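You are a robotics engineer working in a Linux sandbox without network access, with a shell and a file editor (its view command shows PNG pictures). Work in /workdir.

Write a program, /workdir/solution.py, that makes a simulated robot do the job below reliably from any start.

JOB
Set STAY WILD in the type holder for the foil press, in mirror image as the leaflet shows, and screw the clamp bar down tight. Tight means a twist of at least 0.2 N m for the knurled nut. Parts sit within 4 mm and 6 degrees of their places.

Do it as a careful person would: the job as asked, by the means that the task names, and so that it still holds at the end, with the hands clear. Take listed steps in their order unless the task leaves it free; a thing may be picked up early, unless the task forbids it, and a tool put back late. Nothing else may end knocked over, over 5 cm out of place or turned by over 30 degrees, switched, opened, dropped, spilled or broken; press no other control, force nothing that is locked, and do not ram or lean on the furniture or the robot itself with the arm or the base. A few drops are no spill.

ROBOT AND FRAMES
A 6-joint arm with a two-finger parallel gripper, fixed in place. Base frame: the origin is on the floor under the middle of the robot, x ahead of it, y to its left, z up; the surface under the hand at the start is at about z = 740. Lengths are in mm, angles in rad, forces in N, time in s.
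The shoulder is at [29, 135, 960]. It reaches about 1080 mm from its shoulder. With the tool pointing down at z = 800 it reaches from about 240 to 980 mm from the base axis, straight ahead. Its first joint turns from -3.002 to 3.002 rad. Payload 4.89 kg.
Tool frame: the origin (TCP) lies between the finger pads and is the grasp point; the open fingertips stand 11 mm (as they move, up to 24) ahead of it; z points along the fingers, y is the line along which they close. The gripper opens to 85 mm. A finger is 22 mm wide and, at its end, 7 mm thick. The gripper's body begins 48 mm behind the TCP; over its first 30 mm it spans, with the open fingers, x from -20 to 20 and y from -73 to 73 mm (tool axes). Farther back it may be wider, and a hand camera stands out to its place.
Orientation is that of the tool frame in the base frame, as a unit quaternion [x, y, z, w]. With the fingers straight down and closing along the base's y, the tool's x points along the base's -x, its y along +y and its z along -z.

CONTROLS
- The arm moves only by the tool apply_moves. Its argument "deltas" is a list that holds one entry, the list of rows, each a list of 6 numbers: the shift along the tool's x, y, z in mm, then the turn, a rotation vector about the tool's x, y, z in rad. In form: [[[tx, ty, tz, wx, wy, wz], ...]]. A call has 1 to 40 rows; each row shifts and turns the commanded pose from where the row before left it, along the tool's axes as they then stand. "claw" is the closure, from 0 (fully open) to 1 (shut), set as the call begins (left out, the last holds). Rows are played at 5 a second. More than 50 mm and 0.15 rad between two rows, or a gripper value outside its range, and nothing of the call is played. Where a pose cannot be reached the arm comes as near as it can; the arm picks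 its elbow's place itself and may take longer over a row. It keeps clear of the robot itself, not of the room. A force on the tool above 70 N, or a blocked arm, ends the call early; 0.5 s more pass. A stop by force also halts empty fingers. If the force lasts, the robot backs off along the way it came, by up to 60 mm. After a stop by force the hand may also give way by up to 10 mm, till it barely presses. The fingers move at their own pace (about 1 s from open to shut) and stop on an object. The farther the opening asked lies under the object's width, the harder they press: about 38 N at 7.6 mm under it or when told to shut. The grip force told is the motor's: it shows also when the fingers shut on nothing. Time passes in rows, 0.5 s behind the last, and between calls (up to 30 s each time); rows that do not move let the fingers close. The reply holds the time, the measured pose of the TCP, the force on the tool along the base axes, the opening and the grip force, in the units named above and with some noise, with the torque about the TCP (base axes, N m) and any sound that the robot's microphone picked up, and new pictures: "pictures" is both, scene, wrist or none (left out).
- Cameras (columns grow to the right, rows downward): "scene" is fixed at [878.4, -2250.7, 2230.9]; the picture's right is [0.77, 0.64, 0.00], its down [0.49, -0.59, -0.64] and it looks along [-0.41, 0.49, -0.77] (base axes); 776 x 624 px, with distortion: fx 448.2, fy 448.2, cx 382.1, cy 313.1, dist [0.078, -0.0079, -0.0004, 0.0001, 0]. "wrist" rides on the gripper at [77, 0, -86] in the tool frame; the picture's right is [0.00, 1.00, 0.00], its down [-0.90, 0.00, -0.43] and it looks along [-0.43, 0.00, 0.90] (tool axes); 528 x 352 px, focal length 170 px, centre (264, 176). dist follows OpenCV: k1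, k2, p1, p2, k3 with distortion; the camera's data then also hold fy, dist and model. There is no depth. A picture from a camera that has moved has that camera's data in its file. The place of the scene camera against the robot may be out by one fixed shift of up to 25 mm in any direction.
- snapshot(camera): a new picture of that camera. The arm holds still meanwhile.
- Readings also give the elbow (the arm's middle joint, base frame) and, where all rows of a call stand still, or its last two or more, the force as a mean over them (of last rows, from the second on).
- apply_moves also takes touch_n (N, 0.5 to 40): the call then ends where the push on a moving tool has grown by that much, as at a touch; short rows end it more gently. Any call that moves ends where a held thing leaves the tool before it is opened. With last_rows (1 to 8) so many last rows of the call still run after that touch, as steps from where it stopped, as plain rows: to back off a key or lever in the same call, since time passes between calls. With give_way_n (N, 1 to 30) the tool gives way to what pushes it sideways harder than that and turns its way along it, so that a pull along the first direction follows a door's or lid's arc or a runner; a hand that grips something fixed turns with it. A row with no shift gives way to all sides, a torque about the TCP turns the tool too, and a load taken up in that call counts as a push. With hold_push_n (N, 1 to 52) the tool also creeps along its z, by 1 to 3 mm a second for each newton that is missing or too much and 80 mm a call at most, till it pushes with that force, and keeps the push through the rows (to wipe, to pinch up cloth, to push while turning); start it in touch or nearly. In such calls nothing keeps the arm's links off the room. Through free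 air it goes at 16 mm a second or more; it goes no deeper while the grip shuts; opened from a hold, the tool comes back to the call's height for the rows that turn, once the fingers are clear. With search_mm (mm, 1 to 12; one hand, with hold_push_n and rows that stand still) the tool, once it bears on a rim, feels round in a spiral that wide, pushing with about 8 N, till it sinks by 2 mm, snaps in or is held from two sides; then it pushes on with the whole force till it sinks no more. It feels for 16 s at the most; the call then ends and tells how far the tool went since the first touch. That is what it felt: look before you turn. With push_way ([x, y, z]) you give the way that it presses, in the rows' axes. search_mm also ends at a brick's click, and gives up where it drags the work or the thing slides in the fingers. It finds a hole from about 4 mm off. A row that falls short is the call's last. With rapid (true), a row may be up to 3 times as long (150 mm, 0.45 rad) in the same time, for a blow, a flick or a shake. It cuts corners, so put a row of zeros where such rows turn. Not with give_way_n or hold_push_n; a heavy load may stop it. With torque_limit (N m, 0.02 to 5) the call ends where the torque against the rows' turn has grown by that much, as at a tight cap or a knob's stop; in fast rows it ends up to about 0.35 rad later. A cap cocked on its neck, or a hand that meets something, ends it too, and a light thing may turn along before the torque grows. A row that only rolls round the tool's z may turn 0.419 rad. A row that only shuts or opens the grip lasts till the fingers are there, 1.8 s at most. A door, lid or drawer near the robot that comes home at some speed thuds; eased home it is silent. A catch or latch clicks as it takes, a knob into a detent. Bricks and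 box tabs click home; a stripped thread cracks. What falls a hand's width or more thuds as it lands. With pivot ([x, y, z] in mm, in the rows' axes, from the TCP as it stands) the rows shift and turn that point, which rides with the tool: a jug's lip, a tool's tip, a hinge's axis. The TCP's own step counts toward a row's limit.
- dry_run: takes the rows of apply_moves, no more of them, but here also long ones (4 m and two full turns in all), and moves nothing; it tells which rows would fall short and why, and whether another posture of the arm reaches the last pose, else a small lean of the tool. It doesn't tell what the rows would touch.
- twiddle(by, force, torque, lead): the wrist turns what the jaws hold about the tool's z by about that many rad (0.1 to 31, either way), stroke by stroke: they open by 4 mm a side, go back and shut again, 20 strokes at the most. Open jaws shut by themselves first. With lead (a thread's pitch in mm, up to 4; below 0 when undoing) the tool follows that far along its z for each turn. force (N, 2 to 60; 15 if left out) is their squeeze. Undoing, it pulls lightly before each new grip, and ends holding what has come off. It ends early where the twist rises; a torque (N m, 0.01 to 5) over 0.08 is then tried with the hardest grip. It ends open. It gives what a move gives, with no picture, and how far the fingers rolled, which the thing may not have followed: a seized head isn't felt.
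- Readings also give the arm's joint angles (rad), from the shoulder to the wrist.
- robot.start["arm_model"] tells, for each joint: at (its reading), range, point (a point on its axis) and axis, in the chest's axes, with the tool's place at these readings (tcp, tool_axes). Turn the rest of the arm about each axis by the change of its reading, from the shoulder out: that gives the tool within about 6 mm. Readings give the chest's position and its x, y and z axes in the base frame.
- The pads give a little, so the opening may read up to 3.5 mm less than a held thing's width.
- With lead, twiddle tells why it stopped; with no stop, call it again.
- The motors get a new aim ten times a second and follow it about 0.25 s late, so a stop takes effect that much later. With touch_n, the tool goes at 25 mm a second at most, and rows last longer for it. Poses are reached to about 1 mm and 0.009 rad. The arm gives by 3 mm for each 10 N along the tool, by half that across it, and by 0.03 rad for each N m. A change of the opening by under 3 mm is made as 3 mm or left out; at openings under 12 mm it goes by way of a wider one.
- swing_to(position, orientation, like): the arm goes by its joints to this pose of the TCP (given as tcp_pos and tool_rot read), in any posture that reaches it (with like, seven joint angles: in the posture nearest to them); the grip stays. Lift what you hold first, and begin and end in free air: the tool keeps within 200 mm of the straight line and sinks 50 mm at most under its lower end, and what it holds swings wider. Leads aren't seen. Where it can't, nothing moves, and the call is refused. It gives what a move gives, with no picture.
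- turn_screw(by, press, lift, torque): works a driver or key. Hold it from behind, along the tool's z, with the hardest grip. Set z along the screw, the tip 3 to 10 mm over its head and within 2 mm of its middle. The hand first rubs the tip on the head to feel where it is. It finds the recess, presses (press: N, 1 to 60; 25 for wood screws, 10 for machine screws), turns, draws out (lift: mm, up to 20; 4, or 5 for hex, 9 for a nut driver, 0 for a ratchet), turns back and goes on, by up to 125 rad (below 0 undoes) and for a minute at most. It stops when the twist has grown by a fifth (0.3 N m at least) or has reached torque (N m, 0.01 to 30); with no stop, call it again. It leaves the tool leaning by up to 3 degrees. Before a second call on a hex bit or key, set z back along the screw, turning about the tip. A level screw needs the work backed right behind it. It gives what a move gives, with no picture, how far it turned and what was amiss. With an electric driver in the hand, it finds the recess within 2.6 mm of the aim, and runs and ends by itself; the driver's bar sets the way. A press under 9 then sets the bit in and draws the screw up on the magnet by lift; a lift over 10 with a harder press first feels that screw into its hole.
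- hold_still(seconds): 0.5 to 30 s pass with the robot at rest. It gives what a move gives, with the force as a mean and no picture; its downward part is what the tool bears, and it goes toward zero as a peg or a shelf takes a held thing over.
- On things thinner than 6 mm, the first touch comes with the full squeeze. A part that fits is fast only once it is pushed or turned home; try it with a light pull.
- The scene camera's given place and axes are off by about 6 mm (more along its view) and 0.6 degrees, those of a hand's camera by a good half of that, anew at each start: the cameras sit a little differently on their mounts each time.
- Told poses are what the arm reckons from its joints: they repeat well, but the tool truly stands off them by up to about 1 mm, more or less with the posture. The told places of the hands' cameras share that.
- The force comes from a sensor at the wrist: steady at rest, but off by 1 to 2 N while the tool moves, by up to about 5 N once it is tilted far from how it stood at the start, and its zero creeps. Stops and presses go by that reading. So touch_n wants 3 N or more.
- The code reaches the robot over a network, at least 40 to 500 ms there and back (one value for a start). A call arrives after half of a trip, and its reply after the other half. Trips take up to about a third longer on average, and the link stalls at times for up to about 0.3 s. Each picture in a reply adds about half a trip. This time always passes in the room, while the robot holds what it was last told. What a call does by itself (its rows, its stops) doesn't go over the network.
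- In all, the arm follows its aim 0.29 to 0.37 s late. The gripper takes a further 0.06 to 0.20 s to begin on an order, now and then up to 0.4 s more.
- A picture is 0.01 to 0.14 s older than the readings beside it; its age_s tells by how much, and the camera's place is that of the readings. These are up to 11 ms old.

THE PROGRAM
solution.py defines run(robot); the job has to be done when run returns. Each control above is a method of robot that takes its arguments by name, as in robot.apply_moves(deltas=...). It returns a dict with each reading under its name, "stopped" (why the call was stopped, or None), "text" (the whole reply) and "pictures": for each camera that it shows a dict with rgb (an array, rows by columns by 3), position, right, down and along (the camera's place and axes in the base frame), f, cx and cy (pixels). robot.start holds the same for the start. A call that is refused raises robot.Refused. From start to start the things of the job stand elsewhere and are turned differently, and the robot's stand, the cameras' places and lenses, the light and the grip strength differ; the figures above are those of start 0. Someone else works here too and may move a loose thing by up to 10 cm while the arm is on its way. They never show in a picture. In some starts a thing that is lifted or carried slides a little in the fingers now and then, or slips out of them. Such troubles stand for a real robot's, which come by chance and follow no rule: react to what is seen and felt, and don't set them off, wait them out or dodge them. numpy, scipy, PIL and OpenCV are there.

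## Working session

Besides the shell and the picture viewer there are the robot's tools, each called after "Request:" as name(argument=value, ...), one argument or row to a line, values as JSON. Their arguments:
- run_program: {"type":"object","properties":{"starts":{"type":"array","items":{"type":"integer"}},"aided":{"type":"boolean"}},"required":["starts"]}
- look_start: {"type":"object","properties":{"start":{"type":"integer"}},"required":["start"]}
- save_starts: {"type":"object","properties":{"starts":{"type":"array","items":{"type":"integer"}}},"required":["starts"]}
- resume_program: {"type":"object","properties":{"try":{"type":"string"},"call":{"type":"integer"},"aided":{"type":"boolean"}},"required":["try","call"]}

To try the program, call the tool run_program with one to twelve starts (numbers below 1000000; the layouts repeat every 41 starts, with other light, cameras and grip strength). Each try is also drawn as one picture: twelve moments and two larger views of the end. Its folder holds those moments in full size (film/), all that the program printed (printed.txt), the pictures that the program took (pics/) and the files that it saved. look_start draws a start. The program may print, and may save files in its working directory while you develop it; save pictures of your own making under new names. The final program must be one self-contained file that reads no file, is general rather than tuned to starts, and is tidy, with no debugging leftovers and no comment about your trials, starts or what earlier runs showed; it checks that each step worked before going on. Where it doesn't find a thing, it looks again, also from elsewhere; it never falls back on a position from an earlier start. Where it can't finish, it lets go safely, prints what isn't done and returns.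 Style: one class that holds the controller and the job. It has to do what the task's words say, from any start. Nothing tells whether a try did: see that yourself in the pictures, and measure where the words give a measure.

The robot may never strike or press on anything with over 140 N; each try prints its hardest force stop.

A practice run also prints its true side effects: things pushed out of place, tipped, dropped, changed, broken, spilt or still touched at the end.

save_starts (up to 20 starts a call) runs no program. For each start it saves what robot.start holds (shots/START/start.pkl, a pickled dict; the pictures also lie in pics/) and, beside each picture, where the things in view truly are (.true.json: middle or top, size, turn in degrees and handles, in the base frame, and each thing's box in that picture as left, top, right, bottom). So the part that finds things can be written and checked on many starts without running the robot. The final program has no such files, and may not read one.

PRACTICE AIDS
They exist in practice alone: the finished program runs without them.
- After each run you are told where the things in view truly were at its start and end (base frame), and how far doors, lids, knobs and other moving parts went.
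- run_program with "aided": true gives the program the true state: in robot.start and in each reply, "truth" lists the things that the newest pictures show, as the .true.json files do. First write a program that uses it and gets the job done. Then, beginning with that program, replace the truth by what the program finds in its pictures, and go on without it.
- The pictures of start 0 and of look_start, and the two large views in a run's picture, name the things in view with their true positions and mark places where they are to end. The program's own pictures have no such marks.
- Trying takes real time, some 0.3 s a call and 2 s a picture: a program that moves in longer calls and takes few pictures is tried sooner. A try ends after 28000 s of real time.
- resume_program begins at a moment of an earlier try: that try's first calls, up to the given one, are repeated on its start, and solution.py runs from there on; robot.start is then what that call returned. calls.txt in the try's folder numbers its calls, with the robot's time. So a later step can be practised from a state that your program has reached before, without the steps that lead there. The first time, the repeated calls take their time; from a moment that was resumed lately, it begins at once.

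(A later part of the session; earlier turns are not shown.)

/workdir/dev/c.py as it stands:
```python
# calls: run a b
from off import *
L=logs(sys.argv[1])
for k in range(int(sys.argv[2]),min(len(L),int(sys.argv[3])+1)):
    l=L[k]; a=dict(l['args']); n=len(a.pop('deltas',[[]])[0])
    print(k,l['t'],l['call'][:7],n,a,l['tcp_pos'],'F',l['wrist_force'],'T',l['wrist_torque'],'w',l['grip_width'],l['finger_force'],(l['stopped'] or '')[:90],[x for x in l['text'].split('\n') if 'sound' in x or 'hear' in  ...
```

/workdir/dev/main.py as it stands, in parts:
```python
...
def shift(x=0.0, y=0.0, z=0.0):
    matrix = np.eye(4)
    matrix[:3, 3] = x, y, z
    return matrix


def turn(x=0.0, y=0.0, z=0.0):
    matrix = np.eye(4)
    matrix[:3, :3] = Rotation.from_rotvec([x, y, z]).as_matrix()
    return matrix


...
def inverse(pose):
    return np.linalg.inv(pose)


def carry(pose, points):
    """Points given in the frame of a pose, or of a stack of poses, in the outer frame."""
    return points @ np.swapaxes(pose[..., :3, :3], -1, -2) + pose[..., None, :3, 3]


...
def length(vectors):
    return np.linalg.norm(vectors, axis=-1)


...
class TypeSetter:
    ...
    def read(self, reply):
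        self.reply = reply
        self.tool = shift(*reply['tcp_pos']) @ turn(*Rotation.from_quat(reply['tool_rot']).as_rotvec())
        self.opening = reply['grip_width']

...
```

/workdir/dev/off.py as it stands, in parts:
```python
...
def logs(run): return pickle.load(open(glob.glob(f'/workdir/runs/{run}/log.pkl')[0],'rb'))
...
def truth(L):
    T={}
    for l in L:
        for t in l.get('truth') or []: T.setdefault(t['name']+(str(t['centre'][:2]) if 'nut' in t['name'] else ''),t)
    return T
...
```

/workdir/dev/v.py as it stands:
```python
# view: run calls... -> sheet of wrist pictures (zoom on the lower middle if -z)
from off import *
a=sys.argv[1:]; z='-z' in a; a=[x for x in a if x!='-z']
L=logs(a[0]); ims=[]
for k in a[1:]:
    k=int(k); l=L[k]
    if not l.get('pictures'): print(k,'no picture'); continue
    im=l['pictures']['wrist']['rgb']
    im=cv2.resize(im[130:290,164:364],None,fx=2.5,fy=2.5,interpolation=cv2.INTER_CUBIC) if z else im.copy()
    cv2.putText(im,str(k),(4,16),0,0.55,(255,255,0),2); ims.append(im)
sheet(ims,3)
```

Request:
run_program(
  starts=[0,3,4,6,9,10,15,16,18,20,23,27],
  aided=true,
)

```text
start 0: the program ran to its end; ended at 945 s after 245 calls; force stops 0; side effects: none; picture: runs/014_start0/film.png
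truly, at the start (base frame, mm): type holder middle [421.0, 521.0, 761.0], turned 76.0 degrees; letter s type block middle [225.0, 837.0, 760.0], turned 114.0 degrees; letter t type block middle [646.0, 229.0, 760.0], turned 140.0 degrees; letter a type block middle [554.0, 309.0, 760.0], turned -40.0 degrees; letter y type block middle [192.0, 721.0, 760.0], turned -131.0 degrees; star type block middle [64.0, 716.0, 752.0], turned 81.0 degrees; letter w type block middle [182.0, 646.0, 760.0], turned 90.0 degrees; letter i type block middle [611.0, 268.0, 760.0], turned -33.0 degrees; letter l type block middle [324.0, 833.0, 752.0], turned 118.0 degrees; letter d type block middle [321.0, 646.0, 760.0], turned -134.0 degrees; clamp bar middle [703.0, 362.0, 760.0], turned -36.0 degrees; knurled nut middle [593.0, 360.0, 758.0], turned -179.0 degrees; knurled nut middle [750.0, 247.0, 758.0], turned -36.0 degrees; clamp bar board middle [661.0, 303.0, 748.0], turned -36.0 degrees
truly, at the end (base frame, mm): type holder middle [421.0, 521.0, 761.0], turned 76.0 degrees; letter y type block middle [431.0, 542.0, 765.0], turned 76.0 degrees; star type block middle [425.0, 519.0, 765.0], turned 76.0 degrees; letter w type block middle [418.0, 493.0, 765.0], turned 76.0 degrees; letter i type block middle [413.0, 472.0, 765.0], turned 76.0 degrees; letter l type block middle [409.0, 457.0, 765.0], turned 76.0 degrees; letter d type block middle [403.0, 438.0, 765.0], turned 76.0 degrees; clamp bar middle [402.0, 526.0, 766.0], turned 75.0 degrees; knurled nut middle [429.0, 635.0, 780.0], turned -141.0 degrees; knurled nut middle [373.0, 416.0, 780.0], turned 3.0 degrees; clamp bar board middle [661.0, 303.0, 748.0], turned -36.0 degrees; foil type leaflet middle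 [620.0, 704.0, 873.0], turned -51.0 degrees; type board middle [235.0, 730.0, 744.0], turned -45.0 degrees
The line is set and the clamp bar is screwed down.

start 3: the program ran to its end; ended at 1209 s after 307 calls; force stops 0; side effects: none; picture: runs/014_start3/film.png
truly, at the start (base frame, mm): type holder middle [491.0, 583.0, 761.0], turned -149.0 degrees; letter s type block middle [347.0, 909.0, 749.0], turned 66.0 degrees; letter t type block middle [704.0, 311.0, 760.0], turned 166.0 degrees; letter a type block middle [609.0, 454.0, 760.0], turned -64.0 degrees; letter y type block middle [190.0, 796.0, 760.0], turned 32.0 degrees; star type block middle [183.0, 874.0, 760.0], turned 67.0 degrees; letter w type block middle [270.0, 822.0, 760.0], turned -92.0 degrees; letter i type block middle [648.0, 489.0, 760.0], turned 74.0 degrees; letter l type block middle [351.0, 954.0, 752.0], turned -71.0 degrees; letter d type block middle [278.0, 716.0, 760.0], turned -49.0 degrees; clamp bar middle [766.0, 443.0, 760.0], turned -60.0 degrees; knurled nut middle [625.0, 405.0, 758.0], turned -152.0 degrees; knurled nut middle [776.0, 331.0, 758.0], turned 131.0 degrees; clamp bar board middle [704.0, 406.0, 748.0], turned -60.0 degrees
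truly, at the end (base frame, mm): type holder middle [491.0, 583.0, 761.0], turned -150.0 degrees; letter s type block middle [414.0, 542.0, 765.0], turned -150.0 degrees; letter t type block middle [430.0, 553.0, 765.0], turned -150.0 degrees; letter a type block middle [449.0, 563.0, 765.0], turned -150.0 degrees; letter y type block middle [468.0, 575.0, 765.0], turned -150.0 degrees; star type block middle [488.0, 587.0, 765.0], turned -150.0 degrees; letter w type block middle [512.0, 601.0, 765.0], turned -150.0 degrees; letter i type block middle [531.0, 611.0, 765.0], turned -150.0 degrees; letter l type block middle [544.0, 619.0, 765.0], turned -149.0 degrees; letter d type block middle [561.0, 629.0, 765.0], turned -149.0 degrees; clamp bar middle [501.0, 566.0, 766.0], turned 30.0 degrees; knurled nut middle [598.0, 623.0, 780.0], turned -130.0 degrees; knurled nut middle [403.0, 509.0, 780.0], turned 155.0 degrees; foil type leaflet middle [678.0, 792.0, 873.0], turned -43.0 degrees; clamp bar board middle [704.0, 406.0, 748.0], turned -60.0 degrees; type board middle [279.0, 793.0, 744.0], turned -54.0 degrees
S: the part slipped out of the fingers
*: the part slipped out of the fingers
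bar: the part slipped out of the fingers
The line is set and the clamp bar is screwed down.

start 4: the program ran to its end; ended at 1947 s after 591 calls; force stops 0; side effects: none; picture: runs/014_start4/film.png
truly, at the start (base frame, mm): type holder middle [459.0, 533.0, 761.0], turned 123.0 degrees; letter s type block middle [415.0, 795.0, 749.0], turned -30.0 degrees; letter t type block middle [743.0, 238.0, 760.0], turned -141.0 degrees; letter a type block middle [625.0, 355.0, 760.0], turned 120.0 degrees; letter y type block middle [117.0, 806.0, 758.0], turned 0.0 degrees; star type block middle [223.0, 850.0, 760.0], turned 85.0 degrees; letter w type block middle [329.0, 721.0, 760.0], turned -158.0 degrees; letter i type block middle [668.0, 285.0, 760.0], turned 132.0 degrees; letter l type block middle [394.0, 705.0, 760.0], turned 153.0 degrees; letter d type block middle [253.0, 666.0, 760.0], turned -170.0 degrees; clamp bar middle [745.0, 392.0, 760.0], turned -45.0 degrees; knurled nut middle [660.0, 384.0, 758.0], turned -45.0 degrees; knurled nut middle [768.0, 313.0, 758.0], turned 152.0 degrees; clamp bar board middle [694.0, 341.0, 748.0], turned -45.0 degrees
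truly, at the end (base frame, mm): type holder middle [458.0, 533.0, 761.0], turned 123.0 degrees; letter t type block middle [426.0, 592.0, 765.0], turned 123.0 degrees; letter a type block middle [437.0, 574.0, 765.0], turned 123.0 degrees; letter y type block middle [450.0, 555.0, 765.0], turned 123.0 degrees; star type block middle [462.0, 535.0, 765.0], turned 123.0 degrees; letter w type block middle [477.0, 512.0, 765.0], turned 123.0 degrees; letter d type block middle [508.0, 464.0, 765.0], turned 123.0 degrees; clamp bar middle [441.0, 522.0, 766.0], turned 123.0 degrees; knurled nut middle [502.0, 427.0, 780.0], turned 40.0 degrees; knurled nut middle [380.0, 617.0, 780.0], turned -175.0 degrees
Y: the block does not go into the holder
bar: the fingers met something on their way to the part
first nut: the part slipped out of the fingers
second nut: the part is not where it was
second nut: the part does not sit in the fingers as it should
second nut: the part does not sit in the fingers as it should
second nut: the nut came off the stud
Stopped: second nut could not be put in its place. Not done: second nut.

start 6: the program ran to its end; ended at 1033 s after 281 calls; force stops 0; side effects: none; picture: runs/014_start6/film.png
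truly, at the start (base frame, mm): type holder middle [565.0, 608.0, 761.0], turned 69.0 degrees; letter s type block middle [386.0, 897.0, 760.0], turned 39.0 degrees; letter t type block middle [729.0, 345.0, 760.0], turned -23.0 degrees; letter a type block middle [803.0, 299.0, 760.0], turned 60.0 degrees; letter y type block middle [354.0, 639.0, 751.0], turned -86.0 degrees; star type block middle [380.0, 758.0, 760.0], turned -76.0 degrees; letter w type block middle [214.0, 799.0, 756.0], turned -120.0 degrees; letter i type block middle [730.0, 446.0, 760.0], turned -7.0 degrees; letter l type block middle [464.0, 906.0, 752.0], turned -94.0 degrees; letter d type block middle [253.0, 870.0, 758.0], turned -99.0 degrees; clamp bar middle [851.0, 427.0, 760.0], turned -45.0 degrees; knurled nut middle [766.0, 419.0, 758.0], turned -45.0 degrees; knurled nut middle [858.0, 281.0, 758.0], turned -145.0 degrees; clamp bar board middle [800.0, 376.0, 748.0], turned -45.0 degrees
truly, at the end (base frame, mm): type holder middle [565.0, 608.0, 761.0], turned 69.0 degrees; letter s type block middle [599.0, 688.0, 765.0], turned 69.0 degrees; letter t type block middle [593.0, 669.0, 765.0], turned 69.0 degrees; letter a type block middle [585.0, 649.0, 765.0], turned 69.0 degrees; letter y type block middle [577.0, 628.0, 765.0], turned 69.0 degrees; star type block middle [569.0, 606.0, 765.0], turned 69.0 degrees; letter w type block middle [559.0, 580.0, 765.0], turned 69.0 degrees; letter i type block middle [551.0, 560.0, 765.0], turned 69.0 degrees; letter l type block middle [546.0, 546.0, 765.0], turned 69.0 degrees; letter d type block middle [539.0, 528.0, 765.0], turned 70.0 degrees; clamp bar middle [547.0, 615.0, 766.0], turned 69.0 degrees; knurled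 nut middle [586.0, 721.0, 780.0], turned -13.0 degrees; knurled nut middle [506.0, 509.0, 780.0], turned -83.0 degrees; type board middle [376.0, 801.0, 744.0], turned -45.0 degrees; clamp bar board middle [800.0, 376.0, 748.0], turned -45.0 degrees; foil type leaflet middle [746.0, 795.0, 873.0], turned -41.0 degrees
The line is set and the clamp bar is screwed down.

start 9: the program ran to its end; ended at 1018 s after 253 calls; force stops 0; side effects: none; picture: runs/014_start9/film.png
truly, at the start (base frame, mm): type holder middle [676.0, 521.0, 761.0], turned -97.0 degrees; letter s type block middle [411.0, 841.0, 760.0], turned -157.0 degrees; letter t type block middle [892.0, 192.0, 760.0], turned 149.0 degrees; letter a type block middle [770.0, 300.0, 760.0], turned -45.0 degrees; letter y type block middle [574.0, 619.0, 751.0], turned -115.0 degrees; star type block middle [347.0, 696.0, 760.0], turned -17.0 degrees; letter w type block middle [473.0, 606.0, 760.0], turned -115.0 degrees; letter i type block middle [819.0, 275.0, 760.0], turned 39.0 degrees; letter l type block middle [611.0, 703.0, 748.0], turned -23.0 degrees; letter d type block middle [289.0, 727.0, 760.0], turned -171.0 degrees; clamp bar middle [924.0, 338.0, 760.0], turned -41.0 degrees; knurled nut middle [828.0, 351.0, 758.0], turned -1.0 degrees; knurled nut middle [943.0, 225.0, 758.0], turned -135.0 degrees; clamp bar board middle [876.0, 284.0, 748.0], turned -41.0 degrees
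truly, at the end (base frame, mm): type holder middle [676.0, 521.0, 761.0], turned -97.0 degrees; letter s type block middle [662.0, 436.0, 765.0], turned -97.0 degrees; letter t type block middle [664.0, 455.0, 765.0], turned -97.0 degrees; letter a type block middle [666.0, 476.0, 765.0], turned -97.0 degrees; letter y type block middle [670.0, 499.0, 765.0], turned -97.0 degrees; star type block middle [672.0, 522.0, 765.0], turned -97.0 degrees; letter w type block middle [675.0, 549.0, 765.0], turned -97.0 degrees; letter i type block middle [678.0, 571.0, 765.0], turned -97.0 degrees; letter l type block middle [679.0, 586.0, 765.0], turned -97.0 degrees; letter d type block middle [682.0, 605.0, 765.0], turned -97.0 degrees; clamp bar middle [696.0, 520.0, 766.0], turned 83.0 degrees; knurled nut middle [683.0, 407.0, 780.0], turned 15.0 degrees; knurled nut middle [709.0, 631.0, 780.0], turned 39.0 degrees; foil type leaflet middle [835.0, 698.0, 873.0], turned -45.0 degrees; type board middle [437.0, 710.0, 744.0], turned -47.0 degrees; clamp bar board middle [876.0, 284.0, 748.0], turned -41.0 degrees
The line is set and the clamp bar is screwed down.

start 10: the program ran to its end; ended at 974 s after 227 calls; force stops 0; side effects: none; picture: runs/014_start10/film.png
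truly, at the start (base frame, mm): type holder middle [490.0, 622.0, 761.0], turned 29.0 degrees; letter s type block middle [351.0, 873.0, 760.0], turned -18.0 degrees; letter t type block middle [745.0, 260.0, 760.0], turned 167.0 degrees; letter a type block middle [636.0, 369.0, 760.0], turned 33.0 degrees; letter y type block middle [254.0, 880.0, 760.0], turned 83.0 degrees; star type block middle [298.0, 631.0, 752.0], turned 99.0 degrees; letter w type block middle [184.0, 757.0, 756.0], turned -23.0 degrees; letter i type block middle [699.0, 337.0, 760.0], turned -125.0 degrees; letter l type block middle [471.0, 808.0, 752.0], turned -96.0 degrees; letter d type block middle [375.0, 746.0, 760.0], turned -24.0 degrees; clamp bar middle [785.0, 417.0, 760.0], turned -48.0 degrees; knurled nut middle [692.0, 432.0, 758.0], turned -135.0 degrees; knurled nut middle [799.0, 319.0, 758.0], turned 56.0 degrees; type board middle [305.0, 801.0, 744.0], turned -45.0 degrees
truly, at the end (base frame, mm): type holder middle [490.0, 622.0, 761.0], turned 29.0 degrees; letter s type block middle [568.0, 660.0, 765.0], turned 29.0 degrees; letter t type block middle [551.0, 651.0, 765.0], turned 29.0 degrees; letter a type block middle [532.0, 640.0, 765.0], turned 29.0 degrees; letter y type block middle [513.0, 630.0, 765.0], turned 29.0 degrees; star type block middle [492.0, 618.0, 765.0], turned 29.0 degrees; letter w type block middle [468.0, 605.0, 765.0], turned 29.0 degrees; letter i type block middle [449.0, 595.0, 765.0], turned 29.0 degrees; letter l type block middle [436.0, 587.0, 765.0], turned 29.0 degrees; letter d type block middle [418.0, 578.0, 765.0], turned 29.0 degrees; clamp bar middle [481.0, 640.0, 766.0], turned 29.0 degrees; knurled nut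 middle [381.0, 585.0, 780.0], turned 45.0 degrees; type board middle [305.0, 801.0, 744.0], turned -45.0 degrees; foil type leaflet middle [692.0, 781.0, 873.0], turned -46.0 degrees
The line is set and the clamp bar is screwed down.

start 15: the program ran to its end; ended at 2978 s after 816 calls; force stops 0; side effects: none; picture: runs/014_start15/film.png
truly, at the start (base frame, mm): type holder middle [516.0, 675.0, 761.0], turned -134.0 degrees; letter s type block middle [433.0, 815.0, 760.0], turned -78.0 degrees; letter t type block middle [831.0, 288.0, 760.0], turned -11.0 degrees; letter a type block middle [698.0, 370.0, 760.0], turned 148.0 degrees; letter y type block middle [315.0, 799.0, 760.0], turned -25.0 degrees; star type block middle [349.0, 713.0, 760.0], turned -174.0 degrees; letter w type block middle [291.0, 917.0, 756.0], turned 149.0 degrees; letter i type block middle [760.0, 338.0, 760.0], turned 14.0 degrees; letter l type block middle [543.0, 798.0, 755.0], turned 78.0 degrees; letter d type block middle [402.0, 668.0, 760.0], turned -6.0 degrees; clamp bar middle [843.0, 431.0, 760.0], turned -39.0 degrees; knurled nut middle [739.0, 413.0, 758.0], turned -9.0 degrees; knurled nut middle [884.0, 313.0, 758.0], turned -39.0 degrees; type board middle [376.0, 800.0, 744.0], turned -45.0 degrees
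truly, at the end (base frame, mm): type holder middle [516.0, 675.0, 761.0], turned -134.0 degrees; letter s type block middle [453.0, 615.0, 765.0], turned -134.0 degrees; letter t type block middle [466.0, 630.0, 765.0], turned -134.0 degrees; letter a type block middle [481.0, 645.0, 765.0], turned -134.0 degrees; letter y type block middle [497.0, 661.0, 765.0], turned -134.0 degrees; star type block middle [513.0, 678.0, 765.0], turned -134.0 degrees; letter w type block middle [532.0, 698.0, 765.0], turned -134.0 degrees; letter i type block middle [548.0, 713.0, 765.0], turned -134.0 degrees; letter l type block middle [558.0, 724.0, 765.0], turned -134.0 degrees; letter d type block middle [573.0, 739.0, 765.0], turned -135.0 degrees; clamp bar middle [531.0, 661.0, 766.0], turned 46.0 degrees; knurled nut middle [517.0, 553.0, 752.0], turned 30.0 degrees; knurled nut middle [451.0, 580.0, 780.0], turned 23.0 degrees; type board middle [376.0, 800.0, 744.0], turned -45.0 degrees; foil type leaflet middle [752.0, 787.0, 873.0], turned -45.0 degrees; shirt tote middle [217.0, 1059.0, 770.0], turned -45.0 degrees
S: the part slipped out of the fingers
first nut: the part slipped out of the fingers
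Stopped: second nut could not be put in its place. Not done: second nut.

start 16: the program ran to its end; ended at 928 s after 232 calls; force stops 0; side effects: none; picture: runs/014_start16/film.png
truly, at the start (base frame, mm): type holder middle [468.0, 517.0, 761.0], turned 98.0 degrees; letter s type block middle [398.0, 713.0, 758.0], turned 85.0 degrees; letter t type block middle [658.0, 219.0, 760.0], turned -144.0 degrees; letter a type block middle [570.0, 341.0, 760.0], turned -58.0 degrees; letter y type block middle [157.0, 711.0, 760.0], turned 5.0 degrees; star type block middle [318.0, 638.0, 760.0], turned -64.0 degrees; letter w type block middle [186.0, 803.0, 760.0], turned 54.0 degrees; letter i type block middle [611.0, 284.0, 760.0], turned -51.0 degrees; letter l type block middle [365.0, 782.0, 748.0], turned -67.0 degrees; letter d type block middle [220.0, 584.0, 756.0], turned 138.0 degrees; clamp bar middle [728.0, 344.0, 760.0], turned -54.0 degrees; knurled nut middle [698.0, 182.0, 758.0], turned 20.0 degrees; knurled nut middle [744.0, 250.0, 758.0], turned -35.0 degrees; type board middle [243.0, 729.0, 744.0], turned -49.0 degrees; small yellow t-shirt middle [-8.0, 922.0, 775.0], its own corners (two of the hem, then the upper outer ends) [[-58.0, 862.0, 745.0], [-14.0, 921.0, 745.0], [99.0, 887.0, 745.0], [-100.0, 937.0, 745.0]], the middle of its top edge [69.0, 965.0, 749.0], 21% lying open
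truly, at the end (base frame, mm): type holder middle [467.0, 516.0, 761.0], turned 98.0 degrees; letter s type block middle [459.0, 603.0, 765.0], turned 98.0 degrees; letter t type block middle [461.0, 584.0, 765.0], turned 98.0 degrees; letter w type block middle [476.0, 490.0, 765.0], turned 98.0 degrees; letter i type block middle [478.0, 468.0, 765.0], turned 98.0 degrees; letter l type block middle [481.0, 454.0, 765.0], turned 98.0 degrees; letter d type block middle [484.0, 432.0, 765.0], turned 98.0 degrees; clamp bar middle [447.0, 514.0, 766.0], turned 98.0 degrees; knurled nut middle [464.0, 402.0, 780.0], turned 49.0 degrees; knurled nut middle [431.0, 625.0, 780.0], turned 28.0 degrees; clamp bar board middle [670.0, 302.0, 748.0], turned -54.0 degrees; foil type leaflet middle [655.0, 669.0, 873.0], turned -45.0 degrees; type board middle [243.0, 729.0, 744.0], turned -49.0 degrees
The line is set and the clamp bar is screwed down.

start 18: the program ran to its end; ended at 1610 s after 399 calls; force stops 0; side effects: none; picture: runs/014_start18/film.png
truly, at the start (base frame, mm): type holder middle [609.0, 539.0, 761.0], turned -177.0 degrees; letter s type block middle [578.0, 777.0, 749.0], turned -165.0 degrees; letter t type block middle [859.0, 215.0, 760.0], turned 126.0 degrees; letter a type block middle [716.0, 357.0, 760.0], turned 140.0 degrees; letter y type block middle [363.0, 788.0, 760.0], turned 40.0 degrees; star type block middle [404.0, 591.0, 752.0], turned -100.0 degrees; letter w type block middle [349.0, 704.0, 760.0], turned -117.0 degrees; letter i type block middle [815.0, 266.0, 760.0], turned 31.0 degrees; letter l type block middle [431.0, 958.0, 752.0], turned -78.0 degrees; letter d type block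 middle [400.0, 678.0, 760.0], turned 106.0 degrees; clamp bar middle [884.0, 388.0, 760.0], turned -46.0 degrees; knurled nut middle [778.0, 408.0, 758.0], turned 44.0 degrees; knurled nut middle [911.0, 267.0, 758.0], turned -46.0 degrees
truly, at the end (base frame, mm): type holder middle [609.0, 539.0, 761.0], turned -177.0 degrees; letter s type block middle [522.0, 539.0, 765.0], turned -177.0 degrees; letter t type block middle [542.0, 539.0, 765.0], turned -177.0 degrees; letter a type block middle [563.0, 540.0, 765.0], turned -177.0 degrees; letter y type block middle [585.0, 542.0, 765.0], turned -177.0 degrees; star type block middle [609.0, 542.0, 765.0], turned -177.0 degrees; letter w type block middle [636.0, 544.0, 765.0], turned -177.0 degrees; letter i type block middle [658.0, 545.0, 765.0], turned -177.0 degrees; letter l type block middle [673.0, 546.0, 765.0], turned -178.0 degrees; letter d type block middle [693.0, 547.0, 765.0], turned -177.0 degrees; clamp bar middle [611.0, 518.0, 766.0], turned 3.0 degrees; knurled nut middle [497.0, 514.0, 780.0], turned 72.0 degrees; knurled nut middle [723.0, 524.0, 780.0], turned -21.0 degrees; foil type leaflet middle [875.0, 660.0, 873.0], turned -52.0 degrees; clamp bar board middle [833.0, 338.0, 748.0], turned -46.0 degrees; type board middle [412.0, 765.0, 744.0], turned -45.0 degrees
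S: the part slipped out of the fingers
T: the part slipped out of the fingers
*: the part slipped out of the fingers
*: the part slipped out of the fingers
D: the part slipped out of the fingers
bar: the part slipped out of the fingers
The line is set and the clamp bar is screwed down.

start 20: the program ran to its end; ended at 978 s after 247 calls; force stops 0; side effects: none; picture: runs/014_start20/film.png
truly, at the start (base frame, mm): type holder middle [487.0, 511.0, 761.0], turned -152.0 degrees; letter s type block middle [298.0, 839.0, 760.0], turned -3.0 degrees; letter t type block middle [766.0, 301.0, 760.0], turned -21.0 degrees; letter a type block middle [590.0, 364.0, 760.0], turned -49.0 degrees; letter y type block middle [158.0, 817.0, 760.0], turned -178.0 degrees; star type block middle [292.0, 717.0, 760.0], turned 90.0 degrees; letter w type block middle [224.0, 841.0, 760.0], turned -39.0 degrees; letter l type block middle [397.0, 788.0, 748.0], turned 99.0 degrees; letter d type block middle [271.0, 637.0, 760.0], turned 7.0 degrees; clamp bar middle [745.0, 392.0, 760.0], turned -45.0 degrees; knurled nut middle [637.0, 388.0, 758.0], turned -104.0 degrees; knurled nut middle [719.0, 213.0, 758.0], turned 38.0 degrees; type board middle [256.0, 750.0, 744.0], turned -43.0 degrees; foil type leaflet middle [645.0, 752.0, 873.0], turned -35.0 degrees
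truly, at the end (base frame, mm): type holder middle [487.0, 510.0, 761.0], turned -152.0 degrees; letter s type block middle [409.0, 474.0, 765.0], turned -152.0 degrees; letter t type block middle [426.0, 483.0, 765.0], turned -152.0 degrees; letter a type block middle [445.0, 492.0, 765.0], turned -152.0 degrees; letter y type block middle [465.0, 504.0, 765.0], turned -152.0 degrees; star type block middle [486.0, 515.0, 765.0], turned -152.0 degrees; letter w type block middle [510.0, 526.0, 765.0], turned -152.0 degrees; letter i type block middle [529.0, 537.0, 765.0], turned -152.0 degrees; letter l type block middle [542.0, 544.0, 765.0], turned -152.0 degrees; letter d type block middle [560.0, 553.0, 765.0], turned -153.0 degrees; clamp bar middle [497.0, 492.0, 766.0], turned 28.0 degrees; knurled nut middle [597.0, 545.0, 780.0], turned -144.0 degrees; foil type leaflet middle [645.0, 752.0, 873.0], turned -35.0 degrees; clamp bar board middle [694.0, 341.0, 748.0], turned -45.0 degrees; hinge shim middle [688.0, 595.0, 540.0], turned -45.0 degrees; hinge block middle [650.0, 632.0, 539.0], turned -45.0 degrees
The line is set and the clamp bar is screwed down.

start 23: the program ran to its end; ended at 4092 s after 914 calls; force stops 0; side effects: none; picture: runs/014_start23/film.png
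truly, at the start (base frame, mm): type holder middle [529.0, 519.0, 761.0], turned -47.0 degrees; letter s type block middle [343.0, 946.0, 752.0], turned 157.0 degrees; letter t type block middle [854.0, 303.0, 760.0], turned -150.0 degrees; letter a type block middle [662.0, 364.0, 760.0], turned -47.0 degrees; letter y type block middle [266.0, 653.0, 751.0], turned 23.0 degrees; star type block middle [437.0, 662.0, 757.0], turned -140.0 degrees; letter w type block middle [306.0, 828.0, 760.0], turned 77.0 degrees; letter i type block middle [713.0, 317.0, 760.0], turned -40.0 degrees; letter l type block middle [502.0, 728.0, 757.0], turned 69.0 degrees; letter d type block middle [392.0, 769.0, 760.0], turned 54.0 degrees; clamp bar middle [817.0, 398.0, 760.0], turned -43.0 degrees; knurled nut middle [732.0, 387.0, 758.0], turned -43.0 degrees; knurled nut middle [706.0, 420.0, 758.0], turned 140.0 degrees
truly, at the end (base frame, mm): type holder middle [529.0, 519.0, 761.0], turned -47.0 degrees; letter a type block middle [557.0, 483.0, 765.0], turned -47.0 degrees; letter y type block middle [542.0, 500.0, 765.0], turned -47.0 degrees; star type block middle [525.0, 517.0, 765.0], turned -47.0 degrees; letter w type block middle [507.0, 537.0, 765.0], turned -47.0 degrees; letter d type block middle [469.0, 578.0, 765.0], turned -47.0 degrees; clamp bar middle [545.0, 533.0, 777.0], turned 133.0 degrees; knurled nut middle [620.0, 450.0, 782.0], turned -179.0 degrees; knurled nut middle [361.0, 648.0, 758.0], turned -87.0 degrees; type board middle [341.0, 765.0, 744.0], turned -45.0 degrees; small yellow t-shirt middle [98.0, 958.0, 775.0], its own corners (two of the hem, then the upper outer ends) [[48.0, 898.0, 745.0], [92.0, 956.0, 745.0], [205.0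, 922.0, 745.0], [6.0, 973.0, 745.0]], the middle of its top edge [175.0, 1001.0, 749.0], 21% lying open; shirt tote middle [182.0, 1023.0, 770.0], turned -45.0 degrees; small green t-shirt middle [250.0, 1102.0, 776.0], its own corners (two of the hem, then the upper outer ends) [[243.0, 1084.0, 765.0], [262.0, 1094.0, 745.0], [221.0, 1158.0, 745.0], [341.0, 1045.0, 752.0]], the middle of its top edge [297.0, 1143.0, 745.0], 20% lying open
second nut: the part does not go onto the studs
second nut: the part does not go onto the studs
second nut: the part does not go onto the studs
second nut: the part does not go onto the studs
second nut: the part does not go onto the studs
second nut: the part does not go onto the studs
second nut: the part does not go onto the studs
second nut: the part does not go onto the studs
second nut: the part does not go onto the studs
second nut: the part does not go onto the studs
second nut: the part does not go onto the studs
second nut: the part does not go onto the studs
second nut: the part does not go onto the studs
second nut: the part does not go onto the studs
second nut: the part does not go onto the studs
second nut: the part does not go onto the studs
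second nut: the part does not go onto the studs
second nut: the part does not go onto the studs
second nut: the part does not go onto the studs
second nut: the part does not go onto the studs
Stopped: second nut could not be put in its place. Not done: second nut.

start 27: the program ran to its end; ended at 1097 s after 257 calls; force stops 0; side effects: none; picture: runs/014_start27/film.png
truly, at the start (base frame, mm): type holder middle [567.0, 544.0, 761.0], turned 65.0 degrees; letter s type block middle [449.0, 796.0, 749.0], turned 81.0 degrees; letter t type block middle [729.0, 280.0, 760.0], turned 52.0 degrees; letter a type block middle [630.0, 374.0, 760.0], turned 115.0 degrees; letter y type block middle [308.0, 767.0, 760.0], turned -100.0 degrees; star type block middle [211.0, 739.0, 760.0], turned -80.0 degrees; letter w type block middle [260.0, 894.0, 760.0], turned 152.0 degrees; letter i type block middle [680.0, 347.0, 760.0], turned -41.0 degrees; letter l type block middle [370.0, 904.0, 752.0], turned 2.0 degrees; letter d type block middle [335.0, 640.0, 760.0], turned 148.0 degrees; clamp bar middle [784.0, 427.0, 760.0], turned -44.0 degrees; knurled nut middle [675.0, 422.0, 758.0], turned 57.0 degrees; knurled nut middle [814.0, 341.0, 758.0], turned -138.0 degrees
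truly, at the end (base frame, mm): type holder middle [567.0, 544.0, 761.0], turned 64.0 degrees; letter s type block middle [609.0, 621.0, 765.0], turned 64.0 degrees; letter t type block middle [600.0, 603.0, 765.0], turned 64.0 degrees; letter a type block middle [591.0, 584.0, 765.0], turned 64.0 degrees; letter y type block middle [580.0, 564.0, 765.0], turned 64.0 degrees; star type block middle [571.0, 543.0, 765.0], turned 64.0 degrees; letter w type block middle [559.0, 518.0, 765.0], turned 64.0 degrees; letter i type block middle [550.0, 498.0, 765.0], turned 64.0 degrees; letter l type block middle [543.0, 485.0, 765.0], turned 64.0 degrees; letter d type block middle [535.0, 467.0, 765.0], turned 65.0 degrees; clamp bar middle [550.0, 554.0, 766.0], turned 64.0 degrees; knurled nut middle [598.0, 655.0, 780.0], turned 84.0 degrees; knurled nut middle [500.0, 451.0, 780.0], turned -94.0 degrees; clamp bar board middle [734.0, 375.0, 748.0], turned -44.0 degrees; foil type leaflet middle [690.0, 781.0, 873.0], turned -43.0 degrees; type board middle [306.0, 775.0, 744.0], turned -51.0 degrees
Y: the part is not where it was
The line is set and the clamp bar is screwed down.
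```

```bash
cd /workdir
grep -n -e ' bar' -e stud -e search -e twiddle -e tighten -e 'nut' runs/014_start23/out.txt | cut -c1-220 | head -40; echo; awk '$1>=205' runs/014_start4/out.txt | grep -v -e leaflet -e tote | cut -c1-200 | head -90
```

```text
4:  42  166.7 nut [735.77 389.33 748.  ] [734.61 389.32 747.94] 0.63 0.15
5:  43  169.5 nut [708.65 421.96 748.  ] [705.98 420.53 748.2 ] 0.62 0.0
6:  47  182.7 bar [817.5  398.49 756.35] 0.77 0.01
7:  47  182.7 stock S[343 949 750]/0 W[308 828 759]/0 Y[266 656 751]/90 D[393 769 759]/0 *[435 665 756]/19 L[504 729 756]/18 A[661 364 759]/0 I[713 316 759]/0 T[854 305 759]/0 first nut[733 388 760]/8 first nut[706 421 7
101: 175  605.3 confirm bar 0.82 0.3 136 [ 0.53  0.33 -0.04  0.   -0.    0.  ]
102: 176  609.1 confirm bar 0.94 0.72 83 [ 0.6  -0.26 -0.05 -0.    0.   -0.  ]
104: 179  620.5 hold bar [0.89 0.89 0.89] 61 slid [-0.05 -0.13 -0.58  0.    0.   -0.  ]
106: 181  625.5 stud [ 0.07  0.39 -0.64] True
107: 182  628.6 search [  0.63   0.81 -10.13] stopped in row 5: it sank and bears again, or is held from two sides; the commanded pose is now the measured one
108: 184  633.7 placed bar 0.56 0.08 124 [ 0.3   1.53  0.17 -0.   -0.   -0.01]
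109: 185  640.6 confirm first nut 0.73 0.73 48 [-0.51 -0.22  0.09 -0.01 -0.01 -0.11]
110: 186  644.4 confirm first nut 0.71 0.71 48 [ 0.26  0.37 -0.06 -0.   -0.   -0.02]
112: 189  653.3 hold first nut [0.74 0.75 0.24] 32 slid [ 0.07  0.1   1.76 -0.    0.    0.  ]
114: 191  659.5 stud [-0.11  0.02 -5.45] True
115: 192  726.3 twiddle 7.62 37.6 None ['chest axes: [[1.0, 0.0, 0.0], [0.0, 1.0, 0.0], [0.0, 0.0, 1.0]]', 'fingers rolled: 18.675']
116: 193  785.8 twiddle 5.22 37.6 the twist at the wrist rose to the torque asked for ['fingers rolled: 9.442', 'strokes: 6']
117: 212  813.9 tighten 24.8 0.03 0.29 [0.   0.06 0.02 0.06 0.07 0.02 0.07 0.05 0.01 0.23 0.26 0.27 0.27 0.28 0.3 ]
118: 215  821.5 confirm second nut 0.67 0.67 48 [ 0.01 -0.52  0.01  0.   -0.   -0.  ]
119: 216  825.3 confirm second nut 0.58 0.58 48 [-0.24  0.72  0.01  0.   -0.   -0.  ]
121: 219  833.5 hold second nut [0.66 0.66 0.19] 31 slid [ 0.01  0.03 -0.57 -0.    0.   -0.  ]
123: 221  837.4 stud [ 0.12 -0.53  8.11] True
124: 222  855.2 search [0.83 2.39 8.01] None
125: 223  857.3 hold second nut [0.66 0.66 0.23] 31 slid [-0.01  0.04 -0.04 -0.    0.    0.  ]
126: 225  861.3 stud [0.23 1.83 8.11] True
127: 226  879.1 search [-0.93  5.3   8.01] None
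128: 227  881.2 hold second nut [0.63 0.63 0.19] 31 slid [-0.04  0.03  0.14  0.   -0.   -0.  ]
129: 229  885.1 stud [ 0.27 -1.02  7.41] True
130: 230  902.9 search [2.   2.05 7.71] None
131: 231  905.0 hold second nut [0.65 0.65 0.24] 31 slid [-0.04  0.04  0.09 -0.   -0.   -0.  ]
132: 233  908.9 stud [2.15 0.18 7.41] True
133: 234  926.6 search [5.38 0.53 7.31] None
134: 235  928.8 hold second nut [0.62 0.61 0.23] 31 slid [-0.04  0.03  0.2   0.   -0.   -0.  ]
135: 237  932.7 stud [-0.65 -0.1   7.31] True
136: 238  950.5 search [-2.94  2.59  7.51] None
137: 239  952.6 hold second nut [0.62 0.62 0.27] 31 slid [-0.03  0.02  0.3   0.   -0.   -0.  ]
138: 239  952.6 MISHAP second nut the part does not go onto the studs [461.8 616.9 832.8]
140: 242  959.6 hold second nut [0.56 0.57 0.3 ] 31 slid [-0.02  0.03  0.19 -0.   -0.   -0.  ]
142: 249  980.3 nut [360.65 648.17 759.01] [360.79 648.36 748.45] 0.64 0.0
143: 250  985.9 confirm second nut 0.65 0.65 48 [-0.37 -0.39 -0.01  0.   -0.    0.  ]
144: 251  989.5 confirm second nut 0.71 0.71 48 [ 0.01 -0.27 -0.03 -0.    0.   -0.  ]

 205  575.0 confirm L 0.68 0.56 72 [ 0.24  0.14 -0.02 -0.    0.    0.02]
 206  576.6 closed 27.9 38.9 [-0.47 -0.01 -0.6  -0.    0.    0.01]
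 208  581.6 hold L [0.57 0.57 0.17] 49 slid [-0.12  0.11  0.51 -0.    0.    0.  ]
 208  581.6 holder 0.85 43 [ 0.16  0.34 -0.   -0.   -0.    0.  ]
 210  587.2 down [-3.54 -0.01  0.44] [0.6, 0.2, 0.2]
 211  589.2 packed [ 0.09 -0.11  0.53] False
 213  592.7 placed L 0.8 0.82 68 [-0.17  0.34  0.57  0.    0.01  0.  ]
 214  596.3 confirm D 0.74 0.68 106 [ 0.39  0.58 -0.03 -0.    0.    0.03]
 215  599.6 confirm D 0.72 0.61 99 [-0.26 -0.06 -0.04 -0.    0.   -0.02]
 216  601.3 closed 27.9 38.3 [-0.68  0.58 -0.57 -0.01 -0.01 -0.02]
 218  606.9 hold D [0.68 0.68 0.51] 63 slid [-0.12  0.14  0.   -0.   -0.    0.  ]
 218  606.9 holder 0.89 38 [ 0.    0.65 -0.   -0.   -0.    0.  ]
 220  612.4 down [-1.78 -1.11  0.79] [-0.1, -0.5, -0.1]
 222  616.1 placed D 0.83 0.8 88 [-1.35 -0.47  0.9   0.   -0.    0.01]
 223  619.2 confirm bar 0.84 0.43 123 [ 0.43 -0.07 -0.07  0.   -0.    0.  ]
 224  622.4 MISHAP bar the fingers met something on their way to the part [744.5 391.7 782.3]
 242  677.5 nut [717.69 354.5  748.  ] [714.87 353.62 746.76] 0.59 0.0
 246  687.9 bar [744.94 390.62 755.16] 0.81 0.06
 246  687.9 stock first nut[659 384 759]/0 first nut[715 354 759]/0 bar[745 391 759]/3
 247  696.3 confirm bar 0.87 0.43 110 [ 0.64 -0.1  -0.03  0.   -0.   -0.  ]
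 248  699.4 confirm bar 0.92 0.73 84 [ 0.44 -0.06 -0.05  0.   -0.   -0.  ]
 249  700.6 confirm bar 0.92 0.74 82 [ 0.01  0.39 -0.07 -0.    0.    0.  ]
 250  702.3 closed 25.3 39.2 [ 0.24  0.06  0.18  0.01 -0.   -0.  ]
 252  710.5 hold bar [0.81 0.83 0.83] 66 slid [-0.05  0.36 -4.13 -0.   -0.05 -0.  ]
 252  710.5 holder 0.87 55 [-0.29  0.19 -0.01  0.   -0.    0.  ]
 254  715.2 stud [ 0.36 -0.04 -8.23] False
 256  719.1 placed bar 0.79 0.32 126 [-0.02  0.34  0.27  0.    0.   -0.  ]
 257  723.4 confirm first nut 0.65 0.65 48 [ 0.01 -0.51  0.   -0.   -0.   -0.  ]
 258  726.7 confirm first nut 0.62 0.62 48 [-0.58  0.03  0.01  0.   -0.    0.  ]
 259  728.0 confirm first nut 0.61 0.61 48 [ 0.1   0.13  0.01  0.   -0.    0.  ]
 260  729.6 closed 24.4 38.2 [-0.38 -0.18  0.05 -0.   -0.    0.01]
 262  733.6 MISHAP first nut the part slipped out of the fingers [477.2 535.2 828.8]
 266  741.8 confirm first nut 0.68 0.68 48 [ 1.09  0.54 -0.   -0.    0.    0.  ]
 267  745.0 confirm first nut 0.56 0.56 48 [ 0.11 -0.05  0.    0.   -0.   -0.  ]
 268  746.7 closed 25.3 38.7 [ 0.77  0.2  -0.79 -0.    0.    0.01]
 270  752.5 hold first nut [0.54 0.54 0.54] 32 slid [-0.01 -0.01 -0.69 -0.   -0.   -0.  ]
 270  752.5 holder 0.74 56 [ 0.    0.66 -0.    0.   -0.   -0.  ]
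 272  757.4 stud [ 0.    0.22 -7.95] True
 273  824.2 twiddle 6.07 37.6 None ['chest axes: [[1.0, 0.0, 0.0], [0.0, 1.0, 0.0], [0.0, 0.0, 1.0]]', 'fingers rolled: 18.5']
 274  887.5 twiddle 3.67 37.6 None ['chest axes: [[1.0, 0.0, 0.0], [0.0, 1.0, 0.0], [0.0, 0.0, 1.0]]', 'fingers rolled: 15.708']
 275  922.2 twiddle 2.17 37.6 the twist at the wrist rose to the torque asked for ['fingers rolled: 3.176', 'strokes: 4']
 286  935.3 tighten 24.9 -0.01 0.32 [0.   0.18 0.23 0.21 0.19 0.31 0.33]
 304  989.9 nut [543.24 425.19 740.  ] [550.18 417.92 742.89] 0.22 0.7
 308 1010.0 nut [224.16 896.6  748.  ] [231.64 897.85 740.95] 0.14 0.44
 312 1027.8 nut [-151.47  945.57  740.  ] [-157.17  939.71  746.89] 0.12 0.0
 312 1027.8 nut [204.17 876.59 748.  ] [216.23 864.37 747.37] 0.13 0.7
 312 1027.8 nut [-169.46  921.56  740.  ] [-174.93  916.96  735.95] 0.15 0.0
 315 1038.2 nut [158.36 568.56 740.  ] [152.16 564.7  744.11] 0.14 0.0
 315 1038.2 stock
 331 1089.3 nut [543.24 425.19 740.  ] [548.92 416.03 744.59] 0.26 0.74
 334 1104.1 nut [204.57 883.79 740.  ] [209.99 875.34 739.37] 0.13 0.54
 335 1108.8 nut [601.19 509.23 740.  ] [594.57 508.6  740.26] 0.38 0.55
 335 1108.8 stock first nut[600 511 750]/32
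 335 1108.8 detour second nut skew 0 0.8 45 25 5.4 1.0
 336 1113.9 confirm second nut 0.39 0.39 48 [-0.37  0.57 -0.09  0.03  0.01 -0.04]
 337 1117.0 confirm second nut 0.34 0.34 48 [ 0.32 -0.95 -0.01 -0.03 -0.01  0.06]
 338 1118.6 closed 25.3 38.7 [-0.78  0.66 -0.17 -0.    0.   -0.01]
 339 1120.8 put down True [619.07 403.61 748.  ] 29.82
 340 1123.4 hold second nut [0.29 0.35 0.28] 32 slid [-0.    0.01 -0.65 -0.    0.   -0.  ]
 342 1128.2 touched down [ 0.18 -0.65  0.31]
 347 1141.0 nut [619.24 402.97 760.31] [624.28 402.74 746.22] 0.18 0.0
 363 1193.0 nut [634.05 409.65 748.  ] [631.03 409.82 739.58] 0.57 0.0
 363 1193.0 stock first nut[631 410 752]/0
 363 1193.0 detour second nut skew 0 0.09 45 25 0.0 1.0
 364 1203.1 confirm second nut 0.62 0.62 48 [ 0.65 -0.04 -0.01  0.    0.    0.  ]
 365 1206.3 confirm second nut 0.42 0.42 48 [ 0.13 -0.27  0.    0.    0.   -0.  ]
 366 1208.0 closed 24.4 38.7 [ 0.47  0.61  0.62  0.    0.01 -0.  ]
 367 1210.2 put down True [619.2  403.55 748.  ] 0.31
 368 1212.2 hold second nut [0.4  0.24 0.17] 31 slid [-0.03  0.01  1.55  0.   -0.   -0.  ]
 370 1217.2 touched down [ 0.7  -0.46 -5.48]
 375 1229.8 nut [619.85 403.11 754.52] [630.17 400.46 746.33] 0.44 0.6
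 375 1229.8 detour second nut skew 0 0.02 45 25 8.25 1.0
 376 1237.2 confirm second nut 0.4 0.4 48 [-0.18 -0.22  0.08 -0.01  0.   -0.02]
 377 1240.3 confirm second nut 0.32 0.32 48 [ 0.3   0.27 -0.16  0.02 -0.    0.03]
 377 1240.3 MISHAP second nut the part is not where it was [624.2 403.7 778.1]
 395 1294.1 nut [619.26 403.24 748.  ] [618.62 403.57 739.66] 0.57 0.0
 395 1294.1 stock first nut[619 404 752]/0
 395 1294.1 detour second nut skew 0 0.11 45 25 0.0 1.0
 396 1304.5 confirm second nut 0.64 0.64 48 [ 0.4 -0.3 -0.   0.   0.   0. ]
 397 1307.8 confirm second nut 0.45 0.45 48 [ 0.11 -0.52 -0.01 -0.    0.    0.  ]
 398 1309.5 closed 24.4 38.5 [ 0.26  0.79  0.4  -0.01 -0.   -0.  ]
 399 1311.7 put down True [618.75 403.4  748.  ] 0.09
 400 1313.7 hold second nut [0.38 0.33 0.17] 31 slid [-0.03  0.02  1.42  0.   -0.   -0.  ]
 402 1318.7 touched down [-0.17  0.47 -5.33]
 407 1331.3 nut [618.58 403.83 754.67] [629.49 400.93 745.95] 0.45 0.6
 407 1331.3 detour second nut skew 0 -0.14 45 25 8.76 1.0
 408 1338.8 confirm second nut 0.41 0.41 48 [ 0.1  -0.25 -0.12 -0.    0.   -0.  ]
 409 1342.1 confirm second nut 0.37 0.37 48 [-0.12  0.25  0.12 -0.01  0.   -0.01]
 410 1343.8 closed 24.9 38.9 [-0.87 -0.36 -0.68  0.    0.   -0.  ]
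 411 1346.0 put down True [618.75 403.4  748.  ] 37.76
```

```bash
cd /workdir/dev; cat > t21.py <<'EOF'
from off import *
import re
for d in sorted(glob.glob('/workdir/runs/01[3-9]_start*')):
    run=d.split('/')[-1]; txt=open(d+'/out.txt').read().split('\n')
    ev=[l for l in txt if 'slipped' in l]; picks=sum(' closed ' in l for l in txt)
    slides=[l for l in txt if ' hold ' in l and 'slid [' in l and length(np.array(l.split('slid [')[1].strip(']').split(),float)[:3])>1.7]
    print(run,'picks',picks,'out',len(ev),'slides',[(l.split()[3],np.array(l.split('slid [')[1].strip(']').split(),float)[:3].round(1).tolist()) for l in slides][:6])
    if not ev: continue
    L=logs(run); h=truth(L)['type holder']; H=shift(*h['centre'][:2],740)@turn(z=np.radians(h['yaw']))
    for l in ev:
        k=int(l.split()[0]); j=k
        while L[j]['args'].get('claw')!=1.0: j-=1
        row=re.findall(r'row (\d+)',L[k]['stopped'] or '')
        print('    ',k,' '.join(l.split()[3:5]),'call+%d'%(k-j),'row',row,'of',len(L[k]['args']['deltas'][0]),'dt %.1f'%(L[k]['t']-L[j]['t']),'dist',round(length(np.subtract(L[k]['tcp_pos'],L[j]['tcp_pos']))),'in holder',carry(inverse(H),np.array([L[k]['tcp_pos']]))[0].round(),[x for x in L[k]['text'].split('\n') if 'heard' in x])
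EOF
python t21.py
```

```text
013_start13 picks 20 out 3 slides []
     180 L the call+1 row ['6'] of 8 dt 1.8 dist 39 in holder [ -53. -243.   82.] []
     203 L the call+1 row ['5'] of 8 dt 1.6 dist 36 in holder [ -54. -242.   79.] []
     242 D the call+5 row ['7'] of 9 dt 15.0 dist 51 in holder [-74. 164.  81.] []
013_start19 picks 21 out 1 slides []
     108 * the call+2 row ['5'] of 13 dt 5.4 dist 166 in holder [-167.   19.   90.] []
013_start8 picks 25 out 0 slides []
014_start0 picks 14 out 0 slides [('L', [-0.0, 0.1, -3.1])]
014_start10 picks 13 out 0 slides [('*', [-0.2, 0.0, -1.9])]
014_start15 picks 16 out 2 slides []
     51 S the call+2 row ['6'] of 12 dt 4.3 dist 135 in holder [ 39. -63.  87.] []
     210 first nut call+2 row ['7'] of 12 dt 4.5 dist 253 in holder [ 93. 102.  92.] []
014_start16 picks 15 out 0 slides [('bar', [0.0, 0.1, -1.9])]
014_start18 picks 23 out 6 slides [('I', [0.0, 0.1, -3.5])]
     77 S the call+2 row ['15'] of 30 dt 6.5 dist 97 in holder [100. -79.  87.] []
     122 T the call+1 row ['6'] of 7 dt 1.8 dist 38 in holder [-236.  337.   82.] []
     175 * the call+1 row ['5'] of 7 dt 1.8 dist 38 in holder [218. -49.  67.] []
     198 * the call+1 row ['6'] of 7 dt 1.8 dist 38 in holder [218. -47.  67.] []
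     286 D the call+2 row ['4'] of 14 dt 4.6 dist 130 in holder [ 88. -94.  86.] []
     318 bar the call+1 row ['7'] of 7 dt 2.3 dist 40 in holder [-268.  165.   80.] []
014_start20 picks 14 out 0 slides [('bar', [-0.1, -0.0, 2.1])]
014_start23 picks 34 out 0 slides [('first', [0.1, 0.1, 1.8])]
014_start27 picks 15 out 0 slides []
014_start3 picks 18 out 3 slides []
     61 S the call+1 row ['5'] of 7 dt 1.6 dist 38 in holder [ -15. -183.   75.] []
     144 * the call+2 row ['11'] of 22 dt 5.5 dist 254 in holder [  44. -164.   87.] []
     230 bar the call+1 row ['7'] of 7 dt 2.0 dist 40 in holder [-163.  263.   80.] []
014_start4 picks 29 out 1 slides [('T', [-0.1, 0.1, -4.6]), ('bar', [-0.0, 0.4, -4.1]), ('second', [-0.0, -0.0, -2.0]), ('second', [0.1, 0.0, 2.9]), ('second', [-0.0, 0.0, 1.7])]
     262 first nut call+2 row ['6'] of 13 dt 4.0 dist 242 in holder [ -8. -16.  89.] []
014_start6 picks 17 out 0 slides []
014_start9 picks 15 out 0 slides []
```

```bash
cd /workdir/dev; python c.py 014_start23 178 184;  python c.py 014_start4 223 224; python v.py 014_start23 179 184 189 219 175 176; cp m.png m1.png; python v.py 014_start4 223 224 262 265 335 347
```

```text
178 613.9 apply_m 7 {'pictures': 'none'} [816.3, 398.9, 822.1] F [-0.2, -0.2, -1.9] T [0.03, -0.04, 0.01] w 24.8 33.6  []
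179 620.5 apply_m 27 {'pictures': 'wrist'} [544.7, 533.7, 834.0] F [-0.4, 0.0, -1.7] T [0.0, -0.07, 0.02] w 24.8 33.6  []
180 622.8 apply_m 4 {'pictures': 'none'} [543.8, 534.1, 813.1] F [-0.7, 0.2, -1.7] T [-0.03, -0.1, 0.03] w 24.8 33.6  []
181 625.5 apply_m 12 {'pictures': 'none', 'touch_n': 5.0} [544.2, 533.5, 808.2] F [-0.1, -0.6, -1.3] T [0.07, 0.01, 0.02] w 24.8 33.9 stopped in row 9: the force on the tool changed by as much as was asked; the commanded pos []
182 628.6 apply_m 5 {'hold_push_n': 8, 'search_mm': 3} [545.2, 532.8, 798.7] F [0.6, -0.1, 1.1] T [-0.06, -0.07, 0.0] w 24.8 34.3 stopped in row 5: it sank and bears again, or is held from two sides; the commanded pose i []
183 630.4 apply_m 1 {'pictures': 'none', 'claw': 0.6} [545.5, 533.1, 799.5] F [0.0, 0.8, 2.2] T [-0.04, -0.04, 0.01] w 34.3 0.1  []
184 633.7 apply_m 11 {'pictures': 'wrist'} [546.5, 531.3, 858.8] F [0.0, 0.4, -0.9] T [-0.05, -0.01, 0.01] w 34.3 0.1  []
223 619.2 apply_m 10 {'pictures': 'wrist', 'claw': 0.47058823529411764} [744.2, 390.1, 820.1] F [-0.5, 0.1, -0.5] T [-0.01, -0.06, 0.0] w 45.1 0.0  []
224 622.4 apply_m 11 {'pictures': 'wrist', 'touch_n': 5.0} [744.5, 391.7, 782.3] F [0.3, 0.9, 0.8] T [-0.1, -0.02, 0.02] w 45.1 0.1 stopped in row 11: the force on the tool changed by as much as was asked; the commanded po []
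```

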